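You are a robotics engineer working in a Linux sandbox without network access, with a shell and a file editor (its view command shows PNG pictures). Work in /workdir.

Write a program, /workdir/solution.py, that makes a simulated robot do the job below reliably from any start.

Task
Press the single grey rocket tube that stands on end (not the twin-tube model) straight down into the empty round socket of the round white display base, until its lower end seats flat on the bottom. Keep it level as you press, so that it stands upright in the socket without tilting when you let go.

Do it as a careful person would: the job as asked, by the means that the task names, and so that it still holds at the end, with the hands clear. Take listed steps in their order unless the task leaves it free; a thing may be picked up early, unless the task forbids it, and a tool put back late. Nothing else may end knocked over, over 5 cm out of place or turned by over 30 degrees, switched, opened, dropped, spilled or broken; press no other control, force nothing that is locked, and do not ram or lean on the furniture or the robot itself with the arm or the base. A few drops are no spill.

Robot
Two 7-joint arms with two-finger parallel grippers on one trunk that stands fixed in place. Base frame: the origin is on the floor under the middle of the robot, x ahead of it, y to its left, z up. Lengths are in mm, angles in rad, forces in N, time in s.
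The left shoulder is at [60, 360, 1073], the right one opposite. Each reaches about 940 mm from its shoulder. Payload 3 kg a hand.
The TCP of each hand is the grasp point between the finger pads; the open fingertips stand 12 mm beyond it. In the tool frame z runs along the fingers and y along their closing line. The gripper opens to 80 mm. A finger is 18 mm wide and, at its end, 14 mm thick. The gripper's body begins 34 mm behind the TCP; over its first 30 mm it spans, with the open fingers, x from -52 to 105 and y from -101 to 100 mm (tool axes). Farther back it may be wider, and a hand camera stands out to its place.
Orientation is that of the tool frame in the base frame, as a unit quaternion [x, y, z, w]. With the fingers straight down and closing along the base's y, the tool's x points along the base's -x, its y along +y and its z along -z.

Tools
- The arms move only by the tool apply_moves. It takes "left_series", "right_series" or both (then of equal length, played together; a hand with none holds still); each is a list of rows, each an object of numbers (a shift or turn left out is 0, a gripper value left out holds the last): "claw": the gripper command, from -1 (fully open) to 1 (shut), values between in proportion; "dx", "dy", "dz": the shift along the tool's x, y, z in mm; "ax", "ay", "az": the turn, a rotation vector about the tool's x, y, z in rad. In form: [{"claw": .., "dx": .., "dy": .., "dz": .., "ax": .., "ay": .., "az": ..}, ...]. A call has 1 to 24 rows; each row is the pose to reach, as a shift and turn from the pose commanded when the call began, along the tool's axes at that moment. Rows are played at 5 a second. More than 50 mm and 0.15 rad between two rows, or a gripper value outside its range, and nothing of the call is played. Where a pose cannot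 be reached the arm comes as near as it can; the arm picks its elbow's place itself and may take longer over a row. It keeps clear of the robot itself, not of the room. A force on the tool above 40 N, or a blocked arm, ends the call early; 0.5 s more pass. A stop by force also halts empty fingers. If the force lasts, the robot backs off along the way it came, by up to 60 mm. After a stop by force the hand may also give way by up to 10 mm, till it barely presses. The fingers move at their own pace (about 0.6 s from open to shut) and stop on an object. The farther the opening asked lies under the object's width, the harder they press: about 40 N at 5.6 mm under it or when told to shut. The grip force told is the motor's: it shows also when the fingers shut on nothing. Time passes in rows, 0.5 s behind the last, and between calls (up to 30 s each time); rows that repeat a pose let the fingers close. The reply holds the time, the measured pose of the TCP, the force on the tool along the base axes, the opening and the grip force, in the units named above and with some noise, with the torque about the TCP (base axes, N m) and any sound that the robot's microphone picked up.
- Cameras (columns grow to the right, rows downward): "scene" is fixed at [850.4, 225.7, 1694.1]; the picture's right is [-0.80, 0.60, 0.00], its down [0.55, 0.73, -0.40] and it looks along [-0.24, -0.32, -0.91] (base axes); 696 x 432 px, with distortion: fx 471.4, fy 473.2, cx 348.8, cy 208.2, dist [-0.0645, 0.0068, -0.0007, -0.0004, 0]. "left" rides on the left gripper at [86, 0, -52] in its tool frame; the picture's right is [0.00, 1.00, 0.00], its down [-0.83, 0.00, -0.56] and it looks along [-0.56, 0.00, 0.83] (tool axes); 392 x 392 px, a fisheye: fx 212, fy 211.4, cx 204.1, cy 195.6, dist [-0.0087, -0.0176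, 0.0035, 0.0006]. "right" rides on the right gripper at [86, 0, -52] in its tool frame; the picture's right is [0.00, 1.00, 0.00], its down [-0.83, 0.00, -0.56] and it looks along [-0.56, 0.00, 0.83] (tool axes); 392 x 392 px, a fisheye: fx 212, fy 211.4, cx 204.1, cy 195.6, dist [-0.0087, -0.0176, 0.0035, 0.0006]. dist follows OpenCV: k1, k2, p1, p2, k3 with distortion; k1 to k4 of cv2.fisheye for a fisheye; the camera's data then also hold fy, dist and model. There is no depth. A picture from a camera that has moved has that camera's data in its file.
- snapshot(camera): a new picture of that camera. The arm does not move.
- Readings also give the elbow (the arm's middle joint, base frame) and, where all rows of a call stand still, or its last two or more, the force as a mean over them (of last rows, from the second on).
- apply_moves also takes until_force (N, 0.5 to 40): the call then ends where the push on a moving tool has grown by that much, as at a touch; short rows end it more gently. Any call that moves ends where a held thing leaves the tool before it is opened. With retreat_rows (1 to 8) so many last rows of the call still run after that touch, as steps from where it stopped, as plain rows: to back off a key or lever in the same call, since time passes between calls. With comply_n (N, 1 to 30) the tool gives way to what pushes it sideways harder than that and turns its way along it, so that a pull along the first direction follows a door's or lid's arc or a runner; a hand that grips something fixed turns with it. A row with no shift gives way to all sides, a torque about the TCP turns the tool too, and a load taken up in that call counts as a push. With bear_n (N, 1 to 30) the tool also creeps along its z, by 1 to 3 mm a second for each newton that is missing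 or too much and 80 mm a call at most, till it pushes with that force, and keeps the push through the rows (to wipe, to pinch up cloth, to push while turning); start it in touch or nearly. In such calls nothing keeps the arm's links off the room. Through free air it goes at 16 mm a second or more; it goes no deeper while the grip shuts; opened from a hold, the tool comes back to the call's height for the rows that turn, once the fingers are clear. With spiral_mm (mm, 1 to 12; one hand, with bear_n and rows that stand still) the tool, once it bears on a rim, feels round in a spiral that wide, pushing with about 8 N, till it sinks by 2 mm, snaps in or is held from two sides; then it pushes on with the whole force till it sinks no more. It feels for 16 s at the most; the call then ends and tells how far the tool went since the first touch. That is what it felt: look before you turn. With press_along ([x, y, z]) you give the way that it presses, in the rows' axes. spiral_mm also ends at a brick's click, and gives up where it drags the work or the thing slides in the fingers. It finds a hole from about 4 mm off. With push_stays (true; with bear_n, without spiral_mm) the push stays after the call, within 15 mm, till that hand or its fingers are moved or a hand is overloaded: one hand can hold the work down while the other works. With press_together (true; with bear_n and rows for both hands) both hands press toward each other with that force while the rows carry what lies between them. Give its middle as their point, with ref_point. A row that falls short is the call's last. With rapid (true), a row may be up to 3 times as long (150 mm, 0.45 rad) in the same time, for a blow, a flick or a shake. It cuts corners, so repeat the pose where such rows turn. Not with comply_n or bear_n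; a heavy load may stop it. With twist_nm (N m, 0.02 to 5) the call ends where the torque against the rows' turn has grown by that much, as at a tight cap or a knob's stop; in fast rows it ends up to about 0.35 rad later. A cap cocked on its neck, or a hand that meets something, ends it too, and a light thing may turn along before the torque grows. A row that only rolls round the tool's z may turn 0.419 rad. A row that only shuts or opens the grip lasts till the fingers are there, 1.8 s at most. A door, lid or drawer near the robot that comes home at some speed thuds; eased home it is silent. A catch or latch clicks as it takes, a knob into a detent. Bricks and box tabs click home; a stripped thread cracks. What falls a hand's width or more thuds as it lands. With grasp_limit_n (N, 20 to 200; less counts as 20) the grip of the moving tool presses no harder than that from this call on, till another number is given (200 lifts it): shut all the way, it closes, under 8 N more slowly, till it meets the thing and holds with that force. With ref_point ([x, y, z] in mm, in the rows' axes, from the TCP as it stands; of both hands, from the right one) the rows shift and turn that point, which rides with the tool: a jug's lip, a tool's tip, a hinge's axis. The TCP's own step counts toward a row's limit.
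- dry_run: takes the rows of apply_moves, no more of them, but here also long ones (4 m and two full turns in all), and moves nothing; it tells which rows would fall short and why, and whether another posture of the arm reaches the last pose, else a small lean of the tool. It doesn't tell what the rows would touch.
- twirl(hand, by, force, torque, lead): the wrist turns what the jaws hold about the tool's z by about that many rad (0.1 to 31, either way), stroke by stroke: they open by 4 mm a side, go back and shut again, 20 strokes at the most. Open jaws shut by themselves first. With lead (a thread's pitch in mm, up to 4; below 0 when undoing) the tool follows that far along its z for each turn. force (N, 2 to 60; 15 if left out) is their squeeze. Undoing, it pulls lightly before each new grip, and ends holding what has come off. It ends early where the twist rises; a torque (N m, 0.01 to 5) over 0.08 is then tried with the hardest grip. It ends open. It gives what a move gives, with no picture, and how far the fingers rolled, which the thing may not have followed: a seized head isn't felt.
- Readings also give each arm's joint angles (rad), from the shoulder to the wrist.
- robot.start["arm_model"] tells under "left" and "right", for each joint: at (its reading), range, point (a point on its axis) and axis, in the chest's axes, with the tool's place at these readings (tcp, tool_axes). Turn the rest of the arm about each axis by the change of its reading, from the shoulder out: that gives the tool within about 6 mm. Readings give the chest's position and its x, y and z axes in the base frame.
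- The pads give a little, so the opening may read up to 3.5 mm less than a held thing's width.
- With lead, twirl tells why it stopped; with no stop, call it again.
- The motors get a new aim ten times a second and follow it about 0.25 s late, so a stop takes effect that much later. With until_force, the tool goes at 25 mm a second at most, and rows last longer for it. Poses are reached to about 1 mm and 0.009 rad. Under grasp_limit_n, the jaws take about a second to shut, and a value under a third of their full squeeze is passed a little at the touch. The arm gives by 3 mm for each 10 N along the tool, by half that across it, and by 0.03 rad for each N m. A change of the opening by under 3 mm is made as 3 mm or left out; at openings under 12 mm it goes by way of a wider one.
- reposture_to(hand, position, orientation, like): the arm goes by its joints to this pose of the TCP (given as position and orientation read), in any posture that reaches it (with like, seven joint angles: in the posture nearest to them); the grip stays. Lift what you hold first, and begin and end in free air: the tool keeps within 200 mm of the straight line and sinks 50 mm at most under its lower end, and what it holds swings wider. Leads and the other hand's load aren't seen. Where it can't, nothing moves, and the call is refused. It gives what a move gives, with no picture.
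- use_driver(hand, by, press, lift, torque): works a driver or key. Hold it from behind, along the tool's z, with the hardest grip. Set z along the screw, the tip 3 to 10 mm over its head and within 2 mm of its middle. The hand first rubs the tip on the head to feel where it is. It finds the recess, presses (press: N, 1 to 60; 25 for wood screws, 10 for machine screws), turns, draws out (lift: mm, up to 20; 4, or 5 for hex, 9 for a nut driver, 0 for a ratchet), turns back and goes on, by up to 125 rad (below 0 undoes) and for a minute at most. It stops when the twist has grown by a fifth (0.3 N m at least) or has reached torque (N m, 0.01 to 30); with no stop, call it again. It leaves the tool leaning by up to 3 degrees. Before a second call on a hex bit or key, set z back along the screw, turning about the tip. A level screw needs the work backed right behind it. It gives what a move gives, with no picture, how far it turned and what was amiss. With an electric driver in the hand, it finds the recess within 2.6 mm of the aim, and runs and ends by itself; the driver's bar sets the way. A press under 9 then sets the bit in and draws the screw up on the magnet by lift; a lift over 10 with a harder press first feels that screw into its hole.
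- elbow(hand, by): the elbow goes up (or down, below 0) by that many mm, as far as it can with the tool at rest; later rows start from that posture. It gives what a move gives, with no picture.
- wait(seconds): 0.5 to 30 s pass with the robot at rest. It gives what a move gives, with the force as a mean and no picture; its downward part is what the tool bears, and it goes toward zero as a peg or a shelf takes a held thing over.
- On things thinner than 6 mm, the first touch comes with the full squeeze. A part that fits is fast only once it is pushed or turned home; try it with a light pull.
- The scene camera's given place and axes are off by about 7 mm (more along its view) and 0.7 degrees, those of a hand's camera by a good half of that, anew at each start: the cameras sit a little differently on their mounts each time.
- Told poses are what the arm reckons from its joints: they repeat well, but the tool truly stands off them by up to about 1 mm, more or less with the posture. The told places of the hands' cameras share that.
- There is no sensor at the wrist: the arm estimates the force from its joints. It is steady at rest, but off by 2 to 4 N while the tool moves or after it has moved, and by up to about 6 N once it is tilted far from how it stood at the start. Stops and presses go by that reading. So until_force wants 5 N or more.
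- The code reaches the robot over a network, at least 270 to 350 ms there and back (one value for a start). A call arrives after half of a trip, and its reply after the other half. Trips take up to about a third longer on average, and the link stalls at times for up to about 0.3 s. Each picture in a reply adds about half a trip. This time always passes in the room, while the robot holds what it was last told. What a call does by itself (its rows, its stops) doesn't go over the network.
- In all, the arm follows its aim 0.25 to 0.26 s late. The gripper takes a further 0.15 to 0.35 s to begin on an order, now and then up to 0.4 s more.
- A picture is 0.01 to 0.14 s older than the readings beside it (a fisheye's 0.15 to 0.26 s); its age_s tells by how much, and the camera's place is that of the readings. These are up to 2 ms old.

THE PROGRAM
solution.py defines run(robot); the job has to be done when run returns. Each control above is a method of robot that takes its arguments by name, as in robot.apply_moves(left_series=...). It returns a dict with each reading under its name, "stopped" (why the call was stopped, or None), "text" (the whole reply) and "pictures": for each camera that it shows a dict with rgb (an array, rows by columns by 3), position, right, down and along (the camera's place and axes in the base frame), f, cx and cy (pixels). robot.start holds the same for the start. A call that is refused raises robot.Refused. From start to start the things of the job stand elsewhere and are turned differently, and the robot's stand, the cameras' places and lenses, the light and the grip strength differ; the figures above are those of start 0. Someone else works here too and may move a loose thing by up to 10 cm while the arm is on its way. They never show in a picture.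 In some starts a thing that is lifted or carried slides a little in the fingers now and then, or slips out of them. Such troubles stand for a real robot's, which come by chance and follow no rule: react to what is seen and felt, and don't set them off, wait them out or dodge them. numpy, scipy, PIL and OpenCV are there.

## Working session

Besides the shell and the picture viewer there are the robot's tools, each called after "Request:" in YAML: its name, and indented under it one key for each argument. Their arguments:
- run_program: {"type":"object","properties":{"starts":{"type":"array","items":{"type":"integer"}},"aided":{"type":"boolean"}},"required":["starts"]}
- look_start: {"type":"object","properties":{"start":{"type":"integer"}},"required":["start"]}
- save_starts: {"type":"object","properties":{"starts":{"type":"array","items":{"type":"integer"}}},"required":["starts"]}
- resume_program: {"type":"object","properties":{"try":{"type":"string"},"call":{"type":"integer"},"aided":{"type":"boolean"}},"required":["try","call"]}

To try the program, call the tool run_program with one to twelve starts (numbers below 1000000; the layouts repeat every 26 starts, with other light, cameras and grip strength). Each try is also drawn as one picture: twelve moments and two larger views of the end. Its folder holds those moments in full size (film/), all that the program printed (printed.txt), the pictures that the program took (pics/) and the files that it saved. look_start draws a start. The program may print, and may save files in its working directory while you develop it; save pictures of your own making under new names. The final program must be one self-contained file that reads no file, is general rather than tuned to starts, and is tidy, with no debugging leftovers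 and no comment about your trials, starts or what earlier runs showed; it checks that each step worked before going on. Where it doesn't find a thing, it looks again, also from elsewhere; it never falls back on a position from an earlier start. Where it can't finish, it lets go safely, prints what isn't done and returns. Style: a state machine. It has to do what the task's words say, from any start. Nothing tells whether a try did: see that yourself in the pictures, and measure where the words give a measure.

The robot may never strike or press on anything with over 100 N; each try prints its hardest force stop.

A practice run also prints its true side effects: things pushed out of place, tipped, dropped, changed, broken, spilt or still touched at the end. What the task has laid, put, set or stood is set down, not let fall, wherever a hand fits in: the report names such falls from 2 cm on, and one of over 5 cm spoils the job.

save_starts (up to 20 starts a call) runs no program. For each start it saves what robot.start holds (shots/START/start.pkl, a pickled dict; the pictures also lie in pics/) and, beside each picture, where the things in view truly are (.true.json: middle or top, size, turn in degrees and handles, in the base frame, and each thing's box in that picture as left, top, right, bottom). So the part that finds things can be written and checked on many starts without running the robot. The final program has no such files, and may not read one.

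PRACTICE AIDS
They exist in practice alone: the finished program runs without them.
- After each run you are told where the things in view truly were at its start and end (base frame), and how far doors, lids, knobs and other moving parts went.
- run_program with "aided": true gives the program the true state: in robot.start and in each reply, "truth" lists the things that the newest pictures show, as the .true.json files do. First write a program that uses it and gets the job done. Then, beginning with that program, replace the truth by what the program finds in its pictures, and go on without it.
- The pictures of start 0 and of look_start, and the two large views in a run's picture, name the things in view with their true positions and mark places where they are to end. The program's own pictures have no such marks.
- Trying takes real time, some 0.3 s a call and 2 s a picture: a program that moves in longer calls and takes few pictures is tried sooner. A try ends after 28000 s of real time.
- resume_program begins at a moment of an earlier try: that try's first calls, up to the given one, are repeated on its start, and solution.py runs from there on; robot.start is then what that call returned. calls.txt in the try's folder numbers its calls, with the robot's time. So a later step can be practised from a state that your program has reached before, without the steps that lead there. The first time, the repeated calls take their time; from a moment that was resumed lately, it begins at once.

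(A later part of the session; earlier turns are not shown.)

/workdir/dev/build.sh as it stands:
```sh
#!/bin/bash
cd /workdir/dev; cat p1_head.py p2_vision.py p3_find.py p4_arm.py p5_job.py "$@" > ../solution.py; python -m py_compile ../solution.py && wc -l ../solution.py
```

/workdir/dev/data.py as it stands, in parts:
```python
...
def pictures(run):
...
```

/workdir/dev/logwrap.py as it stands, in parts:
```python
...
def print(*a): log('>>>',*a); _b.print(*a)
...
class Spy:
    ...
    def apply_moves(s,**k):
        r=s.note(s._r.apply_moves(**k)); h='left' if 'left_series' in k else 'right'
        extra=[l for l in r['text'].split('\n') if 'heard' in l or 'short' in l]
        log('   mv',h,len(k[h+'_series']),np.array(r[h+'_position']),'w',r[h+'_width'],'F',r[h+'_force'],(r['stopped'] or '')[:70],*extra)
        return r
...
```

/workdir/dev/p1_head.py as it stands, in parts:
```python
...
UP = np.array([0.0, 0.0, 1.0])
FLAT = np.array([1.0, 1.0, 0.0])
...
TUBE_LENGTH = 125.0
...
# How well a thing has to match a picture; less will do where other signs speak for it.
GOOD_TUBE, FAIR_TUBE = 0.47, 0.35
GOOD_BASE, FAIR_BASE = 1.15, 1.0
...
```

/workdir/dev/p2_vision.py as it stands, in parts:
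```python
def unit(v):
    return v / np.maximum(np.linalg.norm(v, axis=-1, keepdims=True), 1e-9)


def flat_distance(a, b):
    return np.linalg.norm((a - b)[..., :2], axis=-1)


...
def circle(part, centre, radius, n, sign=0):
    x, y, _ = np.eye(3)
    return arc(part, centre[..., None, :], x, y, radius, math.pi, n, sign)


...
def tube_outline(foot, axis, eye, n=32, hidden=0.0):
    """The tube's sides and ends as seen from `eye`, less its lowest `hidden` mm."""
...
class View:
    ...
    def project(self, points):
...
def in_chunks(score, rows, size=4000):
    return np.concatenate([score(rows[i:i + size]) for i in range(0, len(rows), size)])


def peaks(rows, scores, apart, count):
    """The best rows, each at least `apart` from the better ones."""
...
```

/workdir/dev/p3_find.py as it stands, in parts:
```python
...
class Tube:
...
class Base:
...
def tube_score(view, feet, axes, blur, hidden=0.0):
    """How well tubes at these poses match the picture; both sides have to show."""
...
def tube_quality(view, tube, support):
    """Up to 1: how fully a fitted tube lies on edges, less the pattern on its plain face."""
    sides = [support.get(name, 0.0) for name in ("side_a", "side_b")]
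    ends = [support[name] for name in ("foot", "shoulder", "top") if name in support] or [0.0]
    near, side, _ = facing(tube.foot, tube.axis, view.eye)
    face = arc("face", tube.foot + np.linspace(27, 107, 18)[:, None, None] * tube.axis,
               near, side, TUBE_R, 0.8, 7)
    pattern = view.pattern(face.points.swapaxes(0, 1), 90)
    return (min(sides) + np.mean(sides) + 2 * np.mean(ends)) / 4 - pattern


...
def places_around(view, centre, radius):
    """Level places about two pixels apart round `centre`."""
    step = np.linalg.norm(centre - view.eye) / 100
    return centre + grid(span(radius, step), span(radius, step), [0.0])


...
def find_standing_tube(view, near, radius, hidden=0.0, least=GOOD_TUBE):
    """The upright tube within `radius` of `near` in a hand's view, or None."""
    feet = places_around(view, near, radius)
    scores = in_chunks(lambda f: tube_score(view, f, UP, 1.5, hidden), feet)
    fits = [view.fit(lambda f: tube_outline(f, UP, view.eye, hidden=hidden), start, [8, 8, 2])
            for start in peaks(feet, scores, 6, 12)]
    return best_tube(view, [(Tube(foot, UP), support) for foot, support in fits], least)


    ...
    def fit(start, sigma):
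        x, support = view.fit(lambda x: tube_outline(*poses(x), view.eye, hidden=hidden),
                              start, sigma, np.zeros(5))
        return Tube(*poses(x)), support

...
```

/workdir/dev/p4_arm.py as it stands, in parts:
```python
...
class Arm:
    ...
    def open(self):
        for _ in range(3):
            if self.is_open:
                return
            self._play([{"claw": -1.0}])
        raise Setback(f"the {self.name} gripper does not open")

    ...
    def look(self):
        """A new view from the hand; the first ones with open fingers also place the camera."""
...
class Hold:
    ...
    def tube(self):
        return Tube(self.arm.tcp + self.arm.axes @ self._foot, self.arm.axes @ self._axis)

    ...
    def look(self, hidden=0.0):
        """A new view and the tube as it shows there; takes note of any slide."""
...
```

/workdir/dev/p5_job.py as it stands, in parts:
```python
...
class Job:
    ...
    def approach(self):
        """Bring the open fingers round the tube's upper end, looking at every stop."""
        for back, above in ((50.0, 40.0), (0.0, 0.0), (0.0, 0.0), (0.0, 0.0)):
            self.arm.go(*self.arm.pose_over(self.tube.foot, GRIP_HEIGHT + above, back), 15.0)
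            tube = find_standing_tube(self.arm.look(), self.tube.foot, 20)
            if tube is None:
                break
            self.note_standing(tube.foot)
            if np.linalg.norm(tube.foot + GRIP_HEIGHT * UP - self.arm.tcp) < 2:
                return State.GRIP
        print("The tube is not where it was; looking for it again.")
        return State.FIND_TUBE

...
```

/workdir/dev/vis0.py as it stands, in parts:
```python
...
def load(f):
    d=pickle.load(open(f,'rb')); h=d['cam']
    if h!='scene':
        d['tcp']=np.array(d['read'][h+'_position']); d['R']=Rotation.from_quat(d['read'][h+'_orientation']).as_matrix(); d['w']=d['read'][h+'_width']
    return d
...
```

```bash
cd /workdir/runs && grep -v -e camera_offset 011_start47/log.txt | awk '/STATE APPROACH/{c++} c>=1' | cut -c1-130 | head -120
```

```text
[  18.0] STATE APPROACH left
[  21.4]    mv left 7 [580.9 273.7 938.6] w 80.1 F [0.3, 0.8, -0.1] 
[  21.4]       q 0.61
[  21.4]    find_standing_tube [629.4 264.8 799.2] lean 0.0 err [ 1.4  2.8 -0.3] tilt 0 0.1s
[  24.2]    mv left 5 [629.5 264.6 899.6] w 80.1 F [0.0, 1.3, 0.8] 
[  24.2]       q 0.45
[  24.2]    find_standing_tube None truth (array([628., 262., 800.]), 0) 0.1s
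[  24.2] >>> The tube is not where it was; looking for it again.
[  24.2] STATE FIND_TUBE left
[  27.1]    mv left 6 [ 629.3  264.9 1010.1] w 80.1 F [0.8, 0.6, -0.6] 
[  29.3]    mv left 3 [ 530.7  280.8 1010. ] w 80.1 F [0.1, 0.9, -0.8] 
[  29.3]       q 0.78
[  29.3]    find_standing_tube [631.2 264.9 798.9] lean 0.0 err [ 3.2  2.9 -0.6] tilt 0 0.2s
[  29.3] STATE APPROACH left
[  32.4]    mv left 6 [581.7 272.4 938.3] w 80.1 F [0.4, -0.4, 0.8] 
[  32.4]       q 0.62
[  32.4]    find_standing_tube [629.5 265.  799. ] lean 0.0 err [ 1.5  3.  -0.5] tilt 0 0.1s
[  35.0]    mv left 5 [629.1 265.2 899.6] w 80.1 F [0.6, 1.5, 0.3] 
[  35.0]       q 0.55
[  35.0]    find_standing_tube [629.6 264.2 798.8] lean 0.0 err [ 1.6  2.2 -0.7] tilt 0 0.1s
[  35.0] STATE GRIP left
[  39.3]    mv left 1 [629.5 265.5 899. ] w 35.9 F [0.5, 1.2, 0.2] 
[  39.3]       q 0.70
[  39.3]    find_standing_tube [630.  266.  798.8] lean 0.0 err [ 1.   2.  -1.7] tilt 1 0.0s
[  39.3] STATE CARRY left
[  41.2]    mv left 2 [629.5 265.6 926.8] w 35.9 F [0.0, -0.6, -0.4] 
[  41.2]       q 0.71
[  41.2]    track_tube [630.9 267.8 798.3] lean 0.9 err [ 1.4  3.  -2.2] tilt 0 1.3s
[  41.2] STATE SET_DOWN left
[  41.2] >>> Setting the tube down to take it anew.
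[  44.5]    mv left 1 [630.5 266.6 927.2] w 35.1 F [0.3, 0.5, -0.6] 
[  46.1]    mv left 6 [630.1 266.2 927.2] w 35.1 F [-0.2, 0.5, 0.0] stopped in row 3 (left hand): the force on the tool changed by
[  46.1]    track_tube [630.2 266.  798.7] lean 0.4 err [ 1.3  2.4 -1.8] tilt 1 0.0s
[  48.4]    mv left 1 [630.8 267.1 927.3] w 79.8 F [-0.8, 0.0, -0.5] 
[  48.4] STATE FIND_TUBE left
[  50.5]    mv left 5 [ 631.1  266.9 1009.8] w 79.8 F [0.5, 0.4, 0.6] 
[  52.7]    mv left 3 [ 531.2  282.9 1009.9] w 79.8 F [0.4, 0.1, -1.3] 
[  52.7]       q 0.77
[  52.7]    find_standing_tube [631.6 267.  798.9] lean 0.0 err [ 2.6  4.  -0.6] tilt 0 0.2s
[  52.7] STATE APPROACH left
[  55.9]    mv left 6 [582.  275.8 938.3] w 79.8 F [0.4, -0.9, 0.7] 
[  55.9]       q 0.56
[  55.9]    find_standing_tube [631.7 265.1 798.8] lean 0.0 err [ 2.7  2.1 -0.7] tilt 0 0.1s
[  58.5]    mv left 5 [632.5 264.6 899.6] w 79.8 F [-0.6, 0.2, 1.2] 
[  58.5]       q 0.45
[  58.5]    find_standing_tube None truth (array([629., 263., 800.]), 0) 0.1s
[  58.5] >>> The tube is not where it was; looking for it again.
[  58.5] STATE FIND_TUBE left
[  61.3]    mv left 6 [ 631.5  264.4 1009.1] w 79.8 F [-0.3, 0.8, -0.6] 
[  63.0]    mv left 3 [ 533.1  282.  1010.9] w 79.8 F [1.3, 0.6, -0.3] 
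[  63.0]       q 0.64
[  63.0]    find_standing_tube [631.2 267.3 798.3] lean 0.0 err [ 2.2  4.3 -1.2] tilt 0 0.2s
[  63.0] STATE APPROACH left
[  65.9]    mv left 6 [581.8 275.1 937.7] w 79.8 F [0.9, 0.7, 0.6] 
[  65.9]       q 0.61
[  65.9]    find_standing_tube [630.3 265.6 799.6] lean 0.0 err [1.3 2.6 0.1] tilt 0 0.1s
[  68.4]    mv left 5 [630.6 266.2 899.8] w 79.8 F [0.7, 0.2, 0.6] 
[  68.4]       q 0.44
[  68.4]    find_standing_tube None truth (array([629., 263., 800.]), 0) 0.1s
[  68.4] >>> The tube is not where it was; looking for it again.
[  68.4] STATE FIND_TUBE left
[  71.2]    mv left 6 [ 629.8  265.7 1009.4] w 79.8 F [0.1, 1.1, -1.1] 
[  72.8]    mv left 3 [ 532.1  282.2 1010.7] w 79.8 F [1.0, 0.9, -0.9] 
[  72.8]       q 0.71
[  72.8]    find_standing_tube [631.3 266.9 798.9] lean 0.0 err [ 2.3  3.9 -0.6] tilt 0 0.2s
[  72.8] STATE APPROACH left
[  75.8]    mv left 6 [582.2 275.7 938.1] w 79.8 F [1.0, 1.2, 0.2] 
[  75.8]       q 0.67
[  75.8]    find_standing_tube [630.5 265.4 799.4] lean 0.0 err [ 1.5  2.4 -0.1] tilt 0 0.1s
[  78.3]    mv left 5 [629.6 264.8 899.1] w 79.8 F [0.4, 1.4, 0.3] 
[  78.3]       q 0.45
[  78.3]    find_standing_tube None truth (array([629., 263., 800.]), 0) 0.1s
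[  78.3] >>> The tube is not where it was; looking for it again.
[  78.3] STATE FIND_TUBE left
[  81.1]    mv left 6 [ 630.3  265.2 1010. ] w 79.8 F [0.8, 0.3, -1.3] 
[  82.7]    mv left 3 [ 531.4  281.7 1010. ] w 79.8 F [0.1, 0.4, -0.5] 
[  82.7]       q 0.74
[  82.7]    find_standing_tube [632.  266.4 798.3] lean 0.0 err [ 3.   3.4 -1.2] tilt 0 0.2s
[  82.7] STATE APPROACH left
[  85.5]    mv left 6 [583.3 275.  938.1] w 79.8 F [-0.3, 0.7, -0.1] 
[  85.5]       q 0.65
[  85.5]    find_standing_tube [630.6 265.3 799.4] lean 0.0 err [ 1.6  2.3 -0.1] tilt 0 0.1s
[  88.1]    mv left 5 [629.9 265.1 898.5] w 79.8 F [0.3, -0.3, 0.0] 
[  88.1]       q 0.40
[  88.1]    find_standing_tube None truth (array([629., 263., 800.]), 0) 0.1s
[  88.1] >>> The tube is not where it was; looking for it again.
[  88.1] STATE FIND_TUBE left
[  90.8]    mv left 6 [ 629.9  265.7 1011. ] w 79.8 F [0.1, 0.4, 0.6] 
[  92.7]    mv left 3 [ 531.9  281.8 1009.9] w 79.8 F [0.1, -0.1, -0.7] 
[  92.7]       q 0.76
[  92.7]    find_standing_tube [632.1 266.8 798.6] lean 0.0 err [ 3.1  3.8 -0.9] tilt 0 0.2s
[  92.7] STATE APPROACH left
[  95.7]    mv left 6 [582.7 274.5 938.2] w 79.8 F [0.7, 0.1, 0.8] 
[  95.7]       q 0.60
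[  95.7]    find_standing_tube [631.7 265.6 798.8] lean 0.0 err [ 2.7  2.6 -0.7] tilt 0 0.1s
[  98.2]    mv left 5 [631.5 265.2 899.3] w 79.8 F [1.2, 0.2, 0.2] 
[  98.2]       q 0.43
[  98.2]    find_standing_tube None truth (array([629., 263., 800.]), 0) 0.1s
[  98.2] >>> The tube is not where it was; looking for it again.
[  98.2] STATE FIND_TUBE left
[ 101.1]    mv left 6 [ 631.4  265.1 1009.9] w 79.8 F [0.5, 0.3, -1.2] 
[ 102.8]    mv left 3 [ 533.3  282.5 1010. ] w 79.8 F [0.8, -0.1, -0.7] 
[ 102.8]       q 0.72
[ 102.8]    find_standing_tube [631.8 266.6 799. ] lean 0.0 err [ 2.8  3.6 -0.5] tilt 0 0.2s
[ 102.8] STATE APPROACH left
[ 105.6]    mv left 6 [582.4 274.4 938.7] w 79.8 F [0.7, -0.7, 0.3] 
[ 105.6]       q 0.61
[ 105.6]    find_standing_tube [630.5 265.9 799.5] lean 0.0 err [ 1.5  2.9 -0. ] tilt 0 0.1s
[ 108.2]    mv left 5 [630.1 266.6 899.4] w 79.8 F [0.9, 0.2, 0.9] 
[ 108.2]       q 0.52
[ 108.2]    find_standing_tube [630.6 264.8 799.2] lean 0.0 err [ 1.6  1.8 -0.3] tilt 0 0.1s
[ 108.2] STATE GRIP left
[ 112.8]    mv left 1 [630.4 265.8 899.2] w 35.6 F [-0.1, 0.1, 1.5] 
[ 112.8]       q 0.73
[ 112.8]    find_standing_tube [630.5 265.9 799.4] lean 0.0 err [ 1.5  1.9 -1.1] tilt 1 0.0s
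[ 112.8] STATE CARRY left
[ 114.6]    mv left 2 [630.5 265.8 925.9] w 35.6 F [0.4, 0.8, -1.3] 
[ 114.6]    track_tube [630.6 266.  826.6] lean 0.0 err [ 1.5  2.  -0.9] tilt 1 0.0s
[ 116.7]    mv left 3 [643.5 227.6 925.8] w 35.6 F [0.1, 0.2, -1.7] 
[ 116.7]    track_tube [643.6 227.9 826. ] lean 0.1 err [ 1.6  1.9 -0.5] tilt 1 0.0s
```

```bash
cd /workdir/dev && cat > t15.py <<'E'
from data import *
import data,sys
run=sys.argv[1]; ts=[float(x) for x in sys.argv[2:]]
P=list(pictures(run)); ims=[]
for t in ts:
    p=min(P,key=lambda p:abs(p['t']-t)); v=p['view']
    bt=best_tube; got={}
    def spy(view,fits,*a):
        b=max(fits,key=lambda f:tube_quality(view,*f)); got['b']=b
        print(p['f'][-12:],round(tube_quality(view,*b),2),b[0].foot,{k:round(v,2) for k,v in b[1].items()},p['off']); return bt(view,fits,*a)
    data.best_tube=spy; find_standing_tube(v,p['foot'],20); data.best_tube=bt
    im=cv2.resize(np.ascontiguousarray(v.picture['rgb'][:,:,::-1]),None,fx=2,fy=2,interpolation=cv2.INTER_CUBIC)
    for u in v.project(tube_outline(got['b'][0].foot,UP,v.eye).points): cv2.circle(im,(int(2*u[0]+1),int(2*u[1]+1)),1,(0,0,255),-1)
    ims.append(im)
cv2.imwrite('/workdir/o.png',np.hstack(ims))
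E
python t15.py ../runs/011_start47 21.4 88.1
```

```text
ics/012_left 0.61 [628.94 264.88 798.37] {'foot': 0.92, 'shoulder': 0.04, 'side_a': 0.66, 'side_b': 0.67, 'top': 0.89} [-2.54 -2.22  4.4 ]
ics/068_left 0.43 [629.66 265.39 798.75] {'foot': 0.83, 'shoulder': 0.23, 'side_a': 0.43, 'side_b': 0.46} [-2.54 -2.23  4.41]
```

View /workdir/o.png

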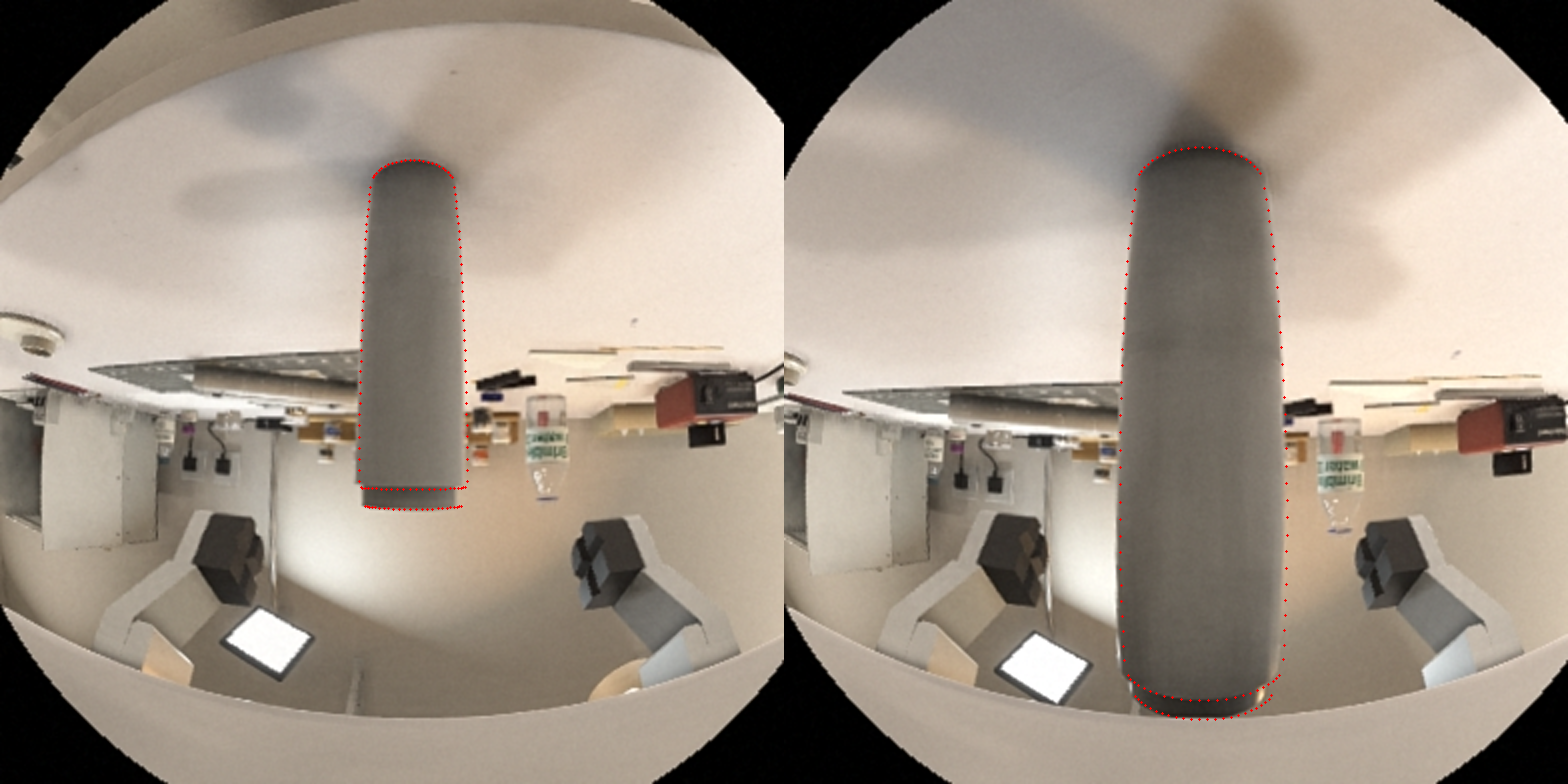

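```bash
cd /workdir/dev && cat t12.py; cd ../runs; echo; grep -v -e camera_offset 011_start49/log.txt | tail -32 | cut -c1-200; echo; grep -v -e camera_offset 011_start45/log.txt | awk '/STATE PRESS/{c++} c==1' | cut -c1-150 | grep -v track_ | head -40
```

```text
exec(open('data.py').read())
import sys
from multiprocessing import Pool
def degrade(rgb,mode,rng):
    x=rgb.astype(np.float32)
    if 'blur' in mode: x=cv2.GaussianBlur(x,(0,0),0.9)
    if 'over' in mode: x=x*1.25
    if 'dark' in mode: x=x*0.6
    if mode!='none': x=x+rng.normal(0,4 if 'noise' in mode else 1,x.shape)
    return np.clip(x,0,255).astype(np.uint8)
MODES=['none','blur','noise','over','dark','blur noise']
Q=[]
_bt=best_tube
def best_tube(view,fits,*a):
    Q.append(max(tube_quality(view,*f) for f in fits)); return _bt(view,fits,*a)
def one(run):
    out=[]; D=list(pictures(run)); rng=np.random.default_rng(0)
    if run.endswith('008_start24'): D=D[:5]
    for mode in MODES:
        hold=None; lifted=False; offs={'left':[],'right':[]}
        for d in D:
            pic=dict(d['view'].picture); pic['rgb']=degrade(pic['rgb'],mode,rng); R,tcp=d['R'],d['tcp']; o=offs[d['hand']]
            if d['w']>75 and len(o)<5:
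                c=camera_offset(pic,tcp,R,d['w']); out.append((mode,'cam',c is not None,0 if c is None else np.linalg.norm(c-d['off']),0))
                if c is not None: o.append(c)
            v=View(pic,R@np.median(o or [np.zeros(3)],0),(tcp+R@PALM_EDGE,R[:,1])); st=d['state']; dist=flat_distance(tcp,d['rim'])
            if st=='FIND_BASE' and dist<135 or st=='CARRY' and 48<dist<62:
                b=find_base(v,d['rim']+[5,5,0],130); out.append((mode,'base'+st,b is not None,flat_distance(b.rim,d['rim']) if b else 0,fit_base(v,d['rim'] if b is None else b.rim)[1]))
            if st in('FIND_TUBE','APPROACH','GRIP') and not lifted:
                t=find_standing_tube(v,d['foot']+[3,3,0],130 if st=='FIND_TUBE' else 20); out.append((mode,st,t is not None,flat_distance(t.foot,d['foot']) if t else 0,Q[-1]))
                if st=='GRIP' and t: hold=((t.foot-tcp)@R,UP@R)
            if st=='SET_DOWN': hold=None
            if st in('CARRY','ALIGN'):
                lifted=True
                if hold and d['w']>35.3:
                    e=Tube(tcp+R@hold[0],R@hold[1]); n=len(Q); t=track_tube(v,e); out.append((mode,'track'+st,t is not None,np.linalg.norm(t.foot-e.foot) if t else 0,Q[-1] if len(Q)>n else 1))
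            if st=='VERIFY': out.append((mode,'seated',is_seated(v,d['rim']-12*UP),0,Q[-1]))
    return [(run,)+o for o in out]
if __name__=='__main__':
    with Pool(2) as P: res=sum(P.map(one,sorted(glob.glob(sys.argv[1]))),[])
    for k in sorted({r[2] for r in res}):
        s=f'{k:14s}'
        for m in MODES:
            a=np.array([r[3:] for r in res if r[1]==m and r[2]==k],float); s+=f' | {m}: miss {int((a[:,0]==0).sum())}/{len(a)} e90 {np.percentile(a[:,1],90):.1f} max {a[:,1].max():.1f} q {a[:,2].min():.2f}'
        print(s.replace('miss ',''))

[ 193.7]    mv right 9 [ 381.7 -478.4 1079.2] w 79.6 F [-1.2, -1.8, -0.4] 
[ 198.1]    mv left 14 [ 889.7  310.7 1009.9] w 80.0 F [0.4, -1.4, -0.1] 
[ 200.6]    mv left 2 [ 893.5  367.4 1008.8] w 80.0 F [0.0, -0.4, 0.2] 
[ 202.4]    mv left 3 [ 887.1  249.9 1010.4] w 80.0 F [0.7, 0.0, 1.1] 
[ 204.4]    mv left 3 [ 804.4  200.2 1010. ] w 80.0 F [0.6, -0.7, 0.5] 
[ 206.2]    mv left 2 [ 817.3  259.5 1009.7] w 80.0 F [0.3, -0.6, 0.3] 
[ 208.9]    mv left 3 [ 792.   145.1 1011.6] w 80.0 F [0.4, -1.6, -0.3] 
[ 210.7]    mv left 1 [ 792.7  140.7 1009.3] w 80.0 F [0.3, 0.1, 1.4] 
[ 210.7] >>> FIND_BASE: the base with its empty socket is not in sight
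[ 210.7] STATE RECOVER left
[ 210.7] STATE SURVEY left
[ 213.9]    mv left 9 [ 470.1  220.  1080.1] w 80.0 F [0.4, -2.5, 1.0] 
[ 216.9]    mv right 7 [ 468.5 -222.  1082.5] w 79.6 F [0.6, -0.4, -1.9] 
[ 217.9]    mv right 1 [ 470.6 -219.3 1079.5] w 79.6 F [-0.3, -0.8, 0.1] 
[ 217.9]    guess_places [[710.0, -155.0], [992.5, 330.0], [897.5, 177.5]] [[682.5, 5.0], [867.5, -120.0], [490.0, 162.5]] truth [ 717. -150.  820.] (array([691.,  10., 800.]), 0) 5.6s
[ 217.9] STATE FIND_BASE left
[ 227.9]    mv left 7 [ 379.5  478.6 1080.7] w 80.0 F [0.5, -1.3, 1.8] 
[ 230.7]    mv right 8 [ 614.3 -185.3 1010.3] w 79.6 F [-0.4, 0.6, -1.3] 
[ 233.2]    mv right 2 [ 597.  -128.1 1009.5] w 79.6 F [0.8, 0.4, -2.0] 
[ 235.1]    mv right 3 [ 632.2 -241.9 1010.3] w 79.6 F [0.9, 0.8, -0.6] 
[ 237.7]    mv right 9 [ 560.9 -308.1 1027. ] w 79.6 F [0.3, 0.4, -0.5]  right hand out of reach, approached as far as the arm can: row 3 (row 3: joint 6, 7 at its end (1 is at the shoulder); short by
[ 238.9]    mv right 7 [ 557.6 -311.9 1027.3] w 79.6 F [0.8, 0.5, -1.0]  right hand out of reach, approached as far as the arm can: row 1 (row 1: joint 6, 7 at its end (1 is at the shoulder); short by
[ 239.9]    mv right 7 [ 554.5 -314.5 1027.1] w 79.6 F [0.8, 0.4, -1.0]  right hand out of reach, approached as far as the arm can: row 1 (row 1: joint 6, 7 at its end (1 is at the shoulder); short by
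[ 239.9] >>> FIND_BASE: the right arm does not reach its aim
[ 239.9] STATE RECOVER left
[ 239.9] STATE SURVEY left
[ 240.9]    mv right 7 [ 550.7 -318.3 1027.1] w 79.6 F [1.4, 1.2, -0.9]  right hand out of reach, approached as far as the arm can: row 1 (row 1: joint 6, 7 at its end (1 is at the shoulder); short by
[ 242.1]    mv right 7 [ 547.  -321.3 1026.6] w 79.6 F [0.1, 0.0, -0.2]  right hand out of reach, approached as far as the arm can: row 1 (row 1: joint 6, 7 at its end (1 is at the shoulder); short by
[ 243.2]    mv right 6 [ 544.7 -323.8 1026.4] w 79.6 F [-0.1, 1.7, -1.8]  right hand out of reach, approached as far as the arm can: row 1 (row 1: joint 6, 7 at its end (1 is at the shoulder); short b
[ 243.2] >>> SURVEY: the right arm does not reach its aim
[ 243.2] STATE GIVE_UP left
[ 243.2] >>> Not done: the tube could not be seated in the socket.

[  41.8] STATE PRESS right
[  46.1]    mv right 14 [837.5  17.8 900. ] w 35.9 F [0.8, -1.0, 9.2] 
[  46.1] >>> The tube did not get to the socket's bottom; measuring again.
[  46.1] STATE CARRY right
[  47.4]    mv right 2 [838.4  18.1 923.7] w 35.9 F [-0.6, -1.5, 5.4] 
[  47.4]    find_base None 0.0s
[  47.4]    find_base None 0.1s
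[  49.4]    mv right 2 [844.9   2.  926.2] w 35.9 F [-2.1, 0.8, 5.8] 
[  49.4]    find_base None 0.0s
[  49.4]    find_base None 0.1s
[  51.4]    mv right 2 [853.  -13.8 925.6] w 35.9 F [-0.8, 0.2, 5.0] 
[  51.4]    find_base None 0.0s
[  51.4]    find_base None 0.1s
[  53.5]    mv right 2 [861.6 -30.6 925.6] w 35.9 F [-1.7, -1.7, 4.0] 
[  53.5]    find_base None 0.0s
[  53.5]    find_base None 0.1s
[  55.5]    mv right 2 [852.4 -14.  925.6] w 35.9 F [-1.5, -0.8, 4.1] 
[  55.5]    find_base None 0.0s
[  55.5]    find_base None 0.1s
[  57.5]    mv right 2 [845.7   1.2 926.7] w 35.9 F [1.1, -1.5, 3.3] 
[  57.5]    find_base None 0.0s
[  57.5]    find_base None 0.1s
[  59.6]    mv right 2 [837.2  17.7 925.4] w 35.9 F [2.4, -1.5, 6.0] 
[  59.6]    find_base None 0.0s
[  59.6]    find_base None 0.1s
[  61.6]    mv right 2 [829.4  33.7 925.8] w 35.9 F [1.1, -0.2, 3.8] 
[  61.6]    find_base None 0.0s
[  61.6]    find_base None 0.1s
[  63.9]    mv right 2 [821.6  50.3 924.7] w 35.9 F [2.5, -1.0, 4.7] 
[  63.9]    find_base None 0.0s
[  63.9]    find_base None 0.1s
[  65.9]    mv right 2 [814.1  66.7 926.4] w 35.9 F [1.5, -1.0, 4.6] 
[  65.9]    find_base None 0.0s
[  65.9]    find_base None 0.1s
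[  65.9] >>> CARRY: the socket is not in sight
[  65.9] STATE RECOVER right
[  68.0]    mv right 2 [797.5  60.  925.4] w 35.9 F [2.1, -1.0, 4.9] 
[  69.8]    mv right 2 [781.2  53.7 926.4] w 35.9 F [0.9, 0.0, 5.8] 
[  71.6]    mv right 2 [763.1  46.4 925.4] w 35.9 F [0.3, -0.5, 5.2] 
[  73.5]    mv right 2 [747.6  40.5 926.3] w 35.9 F [1.4, 0.3, 5.5] 
```

```bash
cd /workdir/runs; tail -22 011_start49/calls.txt | cut -c1-200; grep -n "mv right" 011_start49/log.txt | tail -42 | cut -c1-70 | head -36; python - <<'E'
import pickle
d=pickle.load(open('/workdir/shots/23/start.pkl','rb'))
for h in ('left','right'):
    m=d['arm_model'][h]; print(h,[(j['at'],j['range']) for j in (m['joints'] if 'joints' in m else m)] if True else '')
print([k for k in d])
E
```

```text
141 208.9 s apply_moves
142 210.7 s apply_moves
143 211.0 s snapshot
144 213.9 s apply_moves
145 216.9 s apply_moves
146 217.9 s apply_moves
147 218.2 s snapshot
148 218.6 s snapshot
149 219.2 s snapshot
150 227.9 s apply_moves
151 230.7 s apply_moves
152 231.1 s snapshot
153 233.2 s apply_moves
154 233.5 s snapshot
155 235.1 s apply_moves
156 235.4 s snapshot
157 237.7 s apply_moves
158 238.9 s apply_moves
159 239.9 s apply_moves
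160 240.9 s apply_moves
161 242.1 s apply_moves
162 243.2 s apply_moves
59:[  47.3]    mv right 2 [ 724.5 -165.8  926.6] w 35.8 F [0.5, -1.0, 
61:[  48.9]    mv right 2 [ 721.6 -147.5  925.9] w 35.8 F [0.4, -0.2, 
63:[  50.6]    mv right 2 [ 718.  -130.4  926. ] w 35.8 F [0.7, -1.0, 
65:[  52.3]    mv right 2 [ 714.3 -112.7  926.1] w 35.8 F [1.4, 0.0, -
67:[  54.0]    mv right 2 [710.8 -94.7 926.9] w 35.8 F [0.9, -0.2, -1.
69:[  55.7]    mv right 2 [707.6 -77.1 925.9] w 35.8 F [0.6, 1.3, -1.7
71:[  57.4]    mv right 2 [704.2 -58.8 926. ] w 35.8 F [0.7, 1.1, -2.4
73:[  59.0]    mv right 2 [701.5 -41.6 926.3] w 35.8 F [0.6, -0.3, -1.
75:[  60.7]    mv right 2 [697.5 -24.2 926.1] w 35.8 F [0.2, 0.6, -1.2
77:[  62.7]    mv right 3 [691.3  11.5 926.4] w 35.8 F [0.3, -0.1, -1.
79:[  64.3]    mv right 1 [691.4  11.5 926.2] w 35.8 F [-0.1, 0.4, -1.
80:[  68.6]    mv right 18 [691.3  11.1 898.2] w 35.8 F [-0.3, 0.3, 0.
82:[  70.7]    mv right 1 [691.4  11.  898.2] w 79.6 F [-0.3, 0.3, 0.6
84:[  72.7]    mv right 6 [ 691.1   10.9 1009.4] w 79.6 F [0.3, 1.7, -
85:[  75.3]    mv right 9 [ 470.6 -220.5 1080.4] w 79.6 F [0.3, 0.3, -
91:[  90.8]    mv right 7 [ 620.7 -183.3 1009.1] w 79.6 F [-0.6, 0.6, 
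92:[  93.2]    mv right 2 [ 600.7 -126.8 1010.2] w 79.6 F [-0.6, 1.6, 
93:[  95.4]    mv right 3 [ 638.4 -239.7 1009.5] w 79.6 F [1.0, 1.5, -
94:[ 100.4]    mv right 9 [ 380.1 -478.5 1080.8] w 79.6 F [-1.7, 0.0, 
111:[ 131.7]    mv right 10 [ 619.7 -177.6 1010.1] w 79.6 F [0.1, 0.9,
112:[ 134.3]    mv right 2 [ 600.5 -121.7 1010.7] w 79.6 F [1.1, 0.9, 
113:[ 136.9]    mv right 3 [ 638.5 -234.3 1010.2] w 79.6 F [-0.1, 1.5,
114:[ 141.1]    mv right 10 [ 380.6 -481.2 1081.3] w 79.6 F [-0.5, 1.0
121:[ 162.4]    mv right 14 [ 841.6 -233.6 1010.4] w 79.6 F [0.1, 0.4,
122:[ 164.3]    mv right 2 [ 832.4 -175.  1009.9] w 79.6 F [-0.5, -0.2
123:[ 167.0]    mv right 3 [ 851.2 -290.7 1009.7] w 79.6 F [1.1, -0.1,
127:[ 170.0]    mv right 8 [ 559.2 -359.8 1118.9] w 79.6 F [-0.6, 0.6,
132:[ 185.0]    mv right 7 [ 616.8 -183.  1010.9] w 79.6 F [-0.3, 1.5,
133:[ 187.6]    mv right 2 [ 599.6 -127.4 1009.6] w 79.6 F [-0.2, 1.0,
134:[ 189.5]    mv right 3 [ 634.9 -240.7 1009.5] w 79.6 F [0.5, 1.9, 
135:[ 193.7]    mv right 9 [ 381.7 -478.4 1079.2] w 79.6 F [-1.2, -1.8
147:[ 216.9]    mv right 7 [ 468.5 -222.  1082.5] w 79.6 F [0.6, -0.4,
148:[ 217.9]    mv right 1 [ 470.6 -219.3 1079.5] w 79.6 F [-0.3, -0.8
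152:[ 230.7]    mv right 8 [ 614.3 -185.3 1010.3] w 79.6 F [-0.4, 0.6,
153:[ 233.2]    mv right 2 [ 597.  -128.1 1009.5] w 79.6 F [0.8, 0.4, 
154:[ 235.1]    mv right 3 [ 632.2 -241.9 1010.3] w 79.6 F [0.9, 0.8, Traceback (most recent call last):
  File "<stdin>", line 4, in <module>
TypeError: string indices must be integers, not 'str'
```

```bash
cd /workdir/dev; python - <<'E'
import pickle
d=pickle.load(open('/workdir/shots/23/start.pkl','rb'))
for h in ('left','right'):
    m=d['arm_model'][h]; print(h,type(m),list(m)[:10])
    print([(v['at'],v['range']) for k,v in m.items() if isinstance(v,dict)])
    for k,v in m.items():
        if isinstance(v,list) and isinstance(v[0],dict): print([(j['at'],j['range']) for j in v])
print([k for k in d])
E
sed -i "s/,'F',r\[h+'_force'\],/,'F',r[h+'_force'],'q',[round(x,1) for x in r[h+'_joint angles']],/" logwrap.py; grep -n "log('   mv'" logwrap.py; cat reach.py | head -40
```

```text
left <class 'dict'> ['at', 'range', 'point', 'axis', 'slides', 'tcp', 'tool_axes']
[]
right <class 'dict'> ['at', 'range', 'point', 'axis', 'slides', 'tcp', 'tool_axes']
[]
['stopped', 'text', 'time', 'left_position', 'left_orientation', 'left_force', 'left_wrist_torque', 'left_width', 'left_grip_force', 'left_joint angles', 'left_elbow', 'right_position', 'right_orientation', 'right_force', 'right_wrist_torque', 'right_width', 'right_grip_force', 'right_joint angles', 'right_elbow', 'chest position', 'chest axes', 'pictures', 'arm_model']
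24:        log('   mv',h,len(k[h+'_series']),np.array(r[h+'_position']),'w',r[h+'_width'],'F',r[h+'_force'],'q',[round(x,1) for x in r[h+'_joint angles']],(r['stopped'] or '')[:70],*extra)
import pickle,json,numpy as np,math
from scipy.optimize import least_squares
from base import *
d=pickle.load(open('../shots/0/start.pkl','rb'))
def fk(m,q):
    R=np.eye(3);t=np.zeros(3)
    for a,p,dq in zip(m['axis'],m['point'],np.array(q)-m['at']):
        a=np.array(a);p=np.array(p);Ri=Rot.from_rotvec(a/np.linalg.norm(a)*dq).as_matrix()
        t=t+R@(p-Ri@p);R=R@Ri
    return R@m['tcp']+t+[0,0,1073],R@np.array(m['tool_axes']).T
def wrist(hand,p,R):
    w=p-207*R[:,2]
    u=w-SH[hand]; u=u-R[:,2]*(u@R[:,2]); 
    return np.linalg.norm(w-88*u/np.linalg.norm(u)-SH[hand])
if __name__=='__main__':
  m=d['arm_model']['right']; P=np.array(m['point'])
  print(np.linalg.norm(P[3]-P[0]),np.linalg.norm(P[4]-P[3]))
  for s in range(26):
    t={x['name']:x for x in json.load(open(f'../shots/{s}/pics/000_scene.true.json'))['things']}
    T=np.array(t['rocket core stage']['centre']);S=np.array(t['display base socket']['top'])
    o=f'{s:2d} {T[:2]} {S[:2]}'
    for hand in('left','right'):
        o+='  '+hand[0]
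        for tilt in(0,15,30,45,60):
            o+=' %3d/%3d'%tuple(wrist(hand,np.array([p[0],p[1],915]),frame(az(hand,p),math.radians(tilt))) for p in(T,S))
    print(o)
```

```bash
cd /workdir/dev; python - <<'E'
import pickle
d=pickle.load(open('/workdir/shots/23/start.pkl','rb'))
for h in ('left','right'):
    m=d['arm_model'][h]; print(h,m['at'],m['range'])
E
cat > ../solution.py <<'E'
import numpy as np
def run(robot):
    s=robot.start
    for h in('left','right'): print(h,s[h+'_joint angles'],s[h+'_elbow'],s[h+'_position'])
E
```

```text
left [0.14172, 0.23614, 0.09948, 1.81689, -0.02635, 1.08961, 0.2508] [[-2.86234, 2.86234], [-1.72788, 1.72788], [-2.86234, 2.86234], [0.10472, 3.03687], [-2.86234, 2.86234], [-0.57596, 3.12414], [-3.64774, 2.07694]]
right [0.08779, -0.06946, 0.04782, 2.21849, 0.00419, 0.99152, 0.13195] [[-2.86234, 2.86234], [-1.72788, 1.72788], [-2.86234, 2.86234], [0.10472, 3.03687], [-2.86234, 2.86234], [-0.57596, 3.12414], [-3.64774, 2.07694]]
```

Request:
resume_program:
  try: "011_start49"
  call: 155

```text
start 49: the program ran to its end; ended at 235 s after 0 calls; force stops 0; side effects: none; picture: runs/012_start49/film.png
truly, at the start (base frame, mm): rocket core stage middle [691.0, 10.0, 862.0], turned 87.0 degrees; display base socket top [717.0, -150.0, 808.0], turned -90.0 degrees; display base middle [695.0, -150.0, 810.0], turned -90.0 degrees; unpainted model wing middle [900.0, 375.0, 802.0], turned -95.0 degrees; twin booster model middle [953.0, 46.0, 818.0], turned -126.0 degrees; black clamp handle middle [975.0, 305.0, 807.0], turned to -0.0 degrees (shut 0.0, open 40.0); stirring stick middle [865.0, 470.0, 801.0], turned -87.0 degrees
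truly, at the end (base frame, mm): rocket core stage middle [691.0, 10.0, 862.0], turned 88.0 degrees; display base socket top [717.0, -150.0, 808.0], turned -90.0 degrees; display base middle [695.0, -150.0, 810.0], turned -90.0 degrees; wide brush middle [943.0, -417.0, 804.0], turned 1.0 degrees; round brush middle [951.0, -444.0, 804.0], turned 4.0 degrees; fine brush middle [960.0, -477.0, 804.0], turned 7.0 degrees
truly, parts that move: black clamp handle turns from 0 (shut) to 40 (open) degrees: -0 at the start, -0 to -0 on the way, -0 at the end; booth fan switch turns from -13 (shut) to 13 (open) degrees: -13 at the start, -13 to -13 on the way, -13 at the end; booth light switch turns from -13 (shut) to 13 (open) degrees: -13 at the start, -13 to -13 on the way, -13 at the end; shaker switch turns from -13 (shut) to 13 (open) degrees: -13 at the start, -13 to -13 on the way, -13 at the end; shaker jar holder turns from -50 (shut) to 50 (open) degrees: 0 at the start, 0 to 0 on the way, 0 at the end
left [0.7, -1.066, -0.85, 2.608, -0.726, 1.45, 0.305] [-90.7, 568.9, 1272.8] [379.5, 478.4, 1080.7]
right [-2.599, -0.154, 2.566, 2.346, -1.229, -0.311, 1.03] [183.2, -338.0, 1375.0] [632.1, -241.9, 1010.5]
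```

```bash
cd /workdir/dev && sed -i 's/Q.append(max(tube_quality(view,\*f) for f in fits))/Q.append(max([tube_quality(view,*f) for f in fits],default=0))/' t12.py && cat > t16.py <<'E'
# standing-tube quality: true tube vs. best false match in the same picture
exec(open('data.py').read())
import sys
from multiprocessing import Pool
Q=[]
_bt=best_tube
def best_tube(view,fits,*a):
    Q.append(max([tube_quality(view,*f) for f in fits],default=0)); return _bt(view,fits,*a)
def one(run):
    out=[]; D=list(pictures(run))
    for d in D:
        st=d['state']; v=d['view']
        if st=='CARRY': break
        if st in('FIND_TUBE','APPROACH','GRIP'):
            k=st+('0' if st=='APPROACH' and d['tcp'][2]>920 else '')
            t=find_standing_tube(v,d['foot']+[3,3,0],130 if st=='FIND_TUBE' else 20,least=0.1); out.append((k,Q[-1],*((t.foot-d['foot']) if t else [99]*3)))
        if st in('FIND_BASE','FIND_TUBE','APPROACH'):
            out_=d['R'][:,2]*FLAT; out_=unit(out_); left=np.cross(UP,out_)
            for off,rad in (((0,110),60),((0,-110),60),((60,70),20),((0,60),20)):
                near=(d['rim']*FLAT+800*UP if st=='FIND_BASE' else d['foot'])+off[0]*out_+off[1]*left
                t=find_standing_tube(v,near,rad,least=0.0)
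                if t is None or flat_distance(t.foot,d['foot'])>25: out.append(('neg'+str(rad),Q[-1],0,0,0))
    return out
if __name__=='__main__':
    runs=sorted(glob.glob('../runs/010_*'))+sorted(glob.glob('../runs/008_start1*'))+[f'../runs/011_start{k}' for k in(42,43,44,45,46,47,48,51,58)]
    with Pool(2) as P: res=sum(P.map(one,runs),[])
    for k in sorted({r[0] for r in res}):
        a=np.array([r[1:] for r in res if r[0]==k]); print(k,len(a),'q',np.percentile(a[:,0],[0,5,50,95,99,100]),'err sd',a[:,1:].std(0),'max',np.abs(a[:,1:]).max(0))
E
python t16.py
python - <<'E'
def sub(f,a,b):
    s=open(f).read(); assert s.count(a)==1,(f,a,s.count(a)); open(f,'w').write(s.replace(a,b))
sub('/workdir/dev/p3_find.py',"""    feet = places_around(view, near, radius)
    scores = in_chunks(lambda f: tube_score(view, f, UP, 1.5, hidden), feet)
    fits = [view.fit(lambda f: tube_outline(f, UP, view.eye, hidden=hidden), start, [8, 8, 2])
            for start in peaks(feet, scores, 6, 12)]
    return best_tube(view, [(Tube(foot, UP), support) for foot, support in fits], least)
""","""    def outline(x):
        \"\"\"x: the foot, and a seeming lean about the middle, for a camera that sits askew.\"\"\"
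        lean = x[..., 3:] @ np.eye(2, 3)
        return tube_outline(x[..., :3] - TUBE_LENGTH / 2 * lean, unit(UP + lean), view.eye,
                            hidden=hidden)

    feet = places_around(view, near, radius)
    scores = in_chunks(lambda f: tube_score(view, f, UP, 1.5, hidden), feet)
    fits = [view.fit(outline, [*foot, 0, 0], [8, 8, 2, 0.005, 0.005])
            for foot in peaks(feet, scores, 6, 12)]
    return best_tube(view, [(Tube(x[:3], UP), support) for x, support in fits], least)
""")
E
python t16.py
```

```text
APPROACH 30 q [0.44 0.51 0.73 0.82 0.85 0.86] err sd [0.77 0.98 0.71] max [1.78 2.28 2.18]
APPROACH0 25 q [0.52 0.56 0.67 0.81 0.83 0.83] err sd [0.84 1.24 0.68] max [2.88 2.95 1.91]
FIND_TUBE 25 q [0.58 0.59 0.69 0.79 0.8  0.8 ] err sd [3.11 2.1  1.82] max [9.59 4.49 4.66]
GRIP 23 q [0.6  0.61 0.75 0.82 0.82 0.82] err sd [0.77 1.29 0.68] max [1.58 3.95 2.  ]
neg20 203 q [-0.42 -0.32 -0.05  0.27  0.3   0.35] err sd [0. 0. 0.] max [0. 0. 0.]
neg60 200 q [-0.46 -0.34  0.06  0.27  0.29  0.49] err sd [0. 0. 0.] max [0. 0. 0.]
APPROACH 30 q [0.55 0.59 0.75 0.84 0.85 0.85] err sd [0.72 0.87 0.72] max [1.73 2.25 2.15]
APPROACH0 25 q [0.57 0.58 0.69 0.81 0.83 0.83] err sd [0.76 1.14 0.7 ] max [2.08 2.67 1.92]
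FIND_TUBE 25 q [0.59 0.61 0.7  0.79 0.82 0.83] err sd [2.7  1.95 1.79] max [8.21 3.49 4.81]
GRIP 23 q [0.61 0.63 0.75 0.83 0.84 0.84] err sd [0.76 1.24 0.68] max [1.72 3.85 2.03]
neg20 203 q [-0.42 -0.34 -0.05  0.27  0.3   0.34] err sd [0. 0. 0.] max [0. 0. 0.]
neg60 200 q [-0.47 -0.35  0.07  0.28  0.3   0.49] err sd [0. 0. 0.] max [0. 0. 0.]
```

```bash
cd /workdir/dev && sed -i "s/if t is None or flat_distance(t.foot,d\['foot'\])>25: out.append(('neg'+str(rad),Q\[-1\],0,0,0))/if t is None or flat_distance(t.foot,d['foot'])>25: out.append(('neg'+str(rad),Q[-1],0,0,0)); Q[-1]>.33 and print(d['f'],st,off,round(Q[-1],2),t.foot,d['foot'])/" t16.py && sed -i 's/0.005, 0.005\]/0.008, 0.008]/' p3_find.py && python t16.py
```

```text
../runs/010_start31/pics/009_right FIND_TUBE (60, 70) 0.35 [611.99  20.97 802.25] [583. -43. 800.]
../runs/010_start33/pics/015_right APPROACH (0, 110) 0.49 [597.3  290.62 800.37] [682. 145. 800.]
APPROACH 30 q [0.53 0.57 0.77 0.84 0.84 0.84] err sd [0.75 0.89 0.73] max [1.73 2.24 2.12]
APPROACH0 25 q [0.55 0.58 0.72 0.83 0.84 0.84] err sd [0.73 1.11 0.7 ] max [1.98 2.55 1.97]
FIND_TUBE 25 q [0.58 0.6  0.71 0.81 0.83 0.84] err sd [2.67 1.8  1.76] max [7.79 3.23 4.47]
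GRIP 23 q [0.63 0.66 0.76 0.83 0.83 0.84] err sd [0.76 1.24 0.67] max [1.72 3.84 2.05]
neg20 203 q [-0.45 -0.33 -0.05  0.26  0.32  0.35] err sd [0. 0. 0.] max [0. 0. 0.]
neg60 200 q [-0.47 -0.34  0.07  0.28  0.31  0.49] err sd [0. 0. 0.] max [0. 0. 0.]
```

```bash
cd /workdir/dev && cat > t17.py <<'E'
from data import *
p=[p for p in pictures('../runs/010_start33') if p['f'].endswith('015_right')][0]; v=p['view']
t=find_standing_tube(v,np.array([597,290,800.]),20,least=0)
im=cv2.resize(np.ascontiguousarray(v.picture['rgb'][:,:,::-1]),None,fx=2.5,fy=2.5,interpolation=cv2.INTER_CUBIC)
for u in v.project(tube_outline(t.foot,UP,v.eye).points): cv2.circle(im,(int(2.5*u[0]+1),int(2.5*u[1]+1)),1,(0,0,255),-1)
cv2.imwrite('/workdir/o.png',im); print(v.eye,t.foot)
E
python t17.py
```

```text
[603.86  79.24 877.55] [597.3  291.19 800.15]
```

View /workdir/o.png

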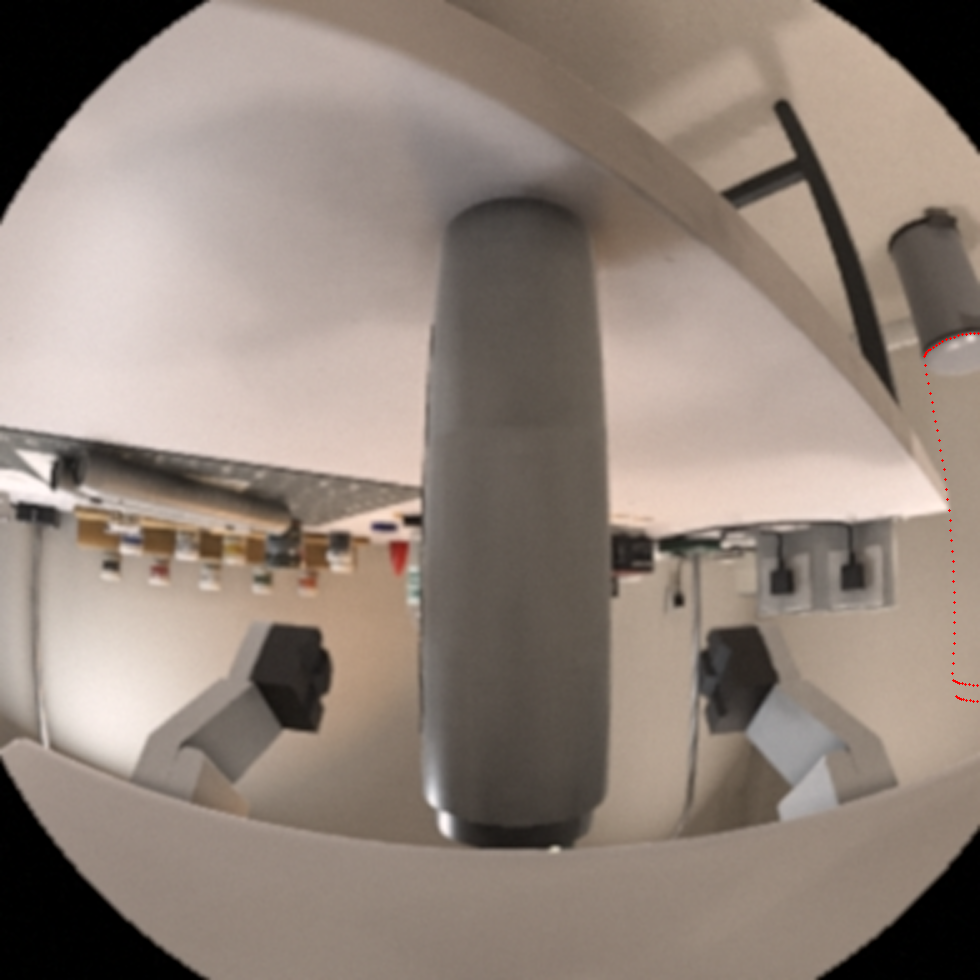

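```bash
cd /workdir/dev && python - <<'E'
def sub(f,a,b):
    s=open(f).read(); assert s.count(a)==1,(f,a,s.count(a)); open(f,'w').write(s.replace(a,b))
sub('p3_find.py',"""    sides = [support.get(name, 0.0) for name in ("side_a", "side_b")]
    ends = [support[name] for name in ("foot", "shoulder", "top") if name in support] or [0.0]
""","""    sides = [support[name] for name in ("side_a", "side_b") if name in support]
    ends = [support[name] for name in ("foot", "shoulder", "top") if name in support]
    if len(sides) < 2 or not ends:
        return 0.0
""")
sub('p1_head.py',"GOOD_TUBE, FAIR_TUBE = 0.47, 0.35","GOOD_TUBE, FAIR_TUBE = 0.47, 0.38")
sub('p5_job.py',"tube = find_standing_tube(self.arm.look(), self.tube.foot, 20)","tube = find_standing_tube(self.arm.look(), self.tube.foot, 20, least=FAIR_TUBE)")
E
python t16.py; ./build.sh logwrap.py
```

```text
../runs/010_start31/pics/009_right FIND_TUBE (60, 70) 0.35 [611.99  20.97 802.25] [583. -43. 800.]
APPROACH 30 q [0.53 0.57 0.77 0.84 0.84 0.84] err sd [0.75 0.89 0.73] max [1.73 2.24 2.12]
APPROACH0 25 q [0.55 0.58 0.72 0.83 0.84 0.84] err sd [0.73 1.11 0.7 ] max [1.98 2.55 1.97]
FIND_TUBE 25 q [0.58 0.6  0.71 0.81 0.83 0.84] err sd [2.67 1.8  1.76] max [7.79 3.23 4.47]
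GRIP 23 q [0.63 0.66 0.76 0.83 0.83 0.84] err sd [0.76 1.24 0.67] max [1.72 3.84 2.05]
neg20 203 q [-0.45 -0.33 -0.04  0.26  0.32  0.35] err sd [0. 0. 0.] max [0. 0. 0.]
neg60 200 q [-0.38 -0.16  0.02  0.28  0.29  0.31] err sd [0. 0. 0.] max [0. 0. 0.]
1009 ../solution.py
```

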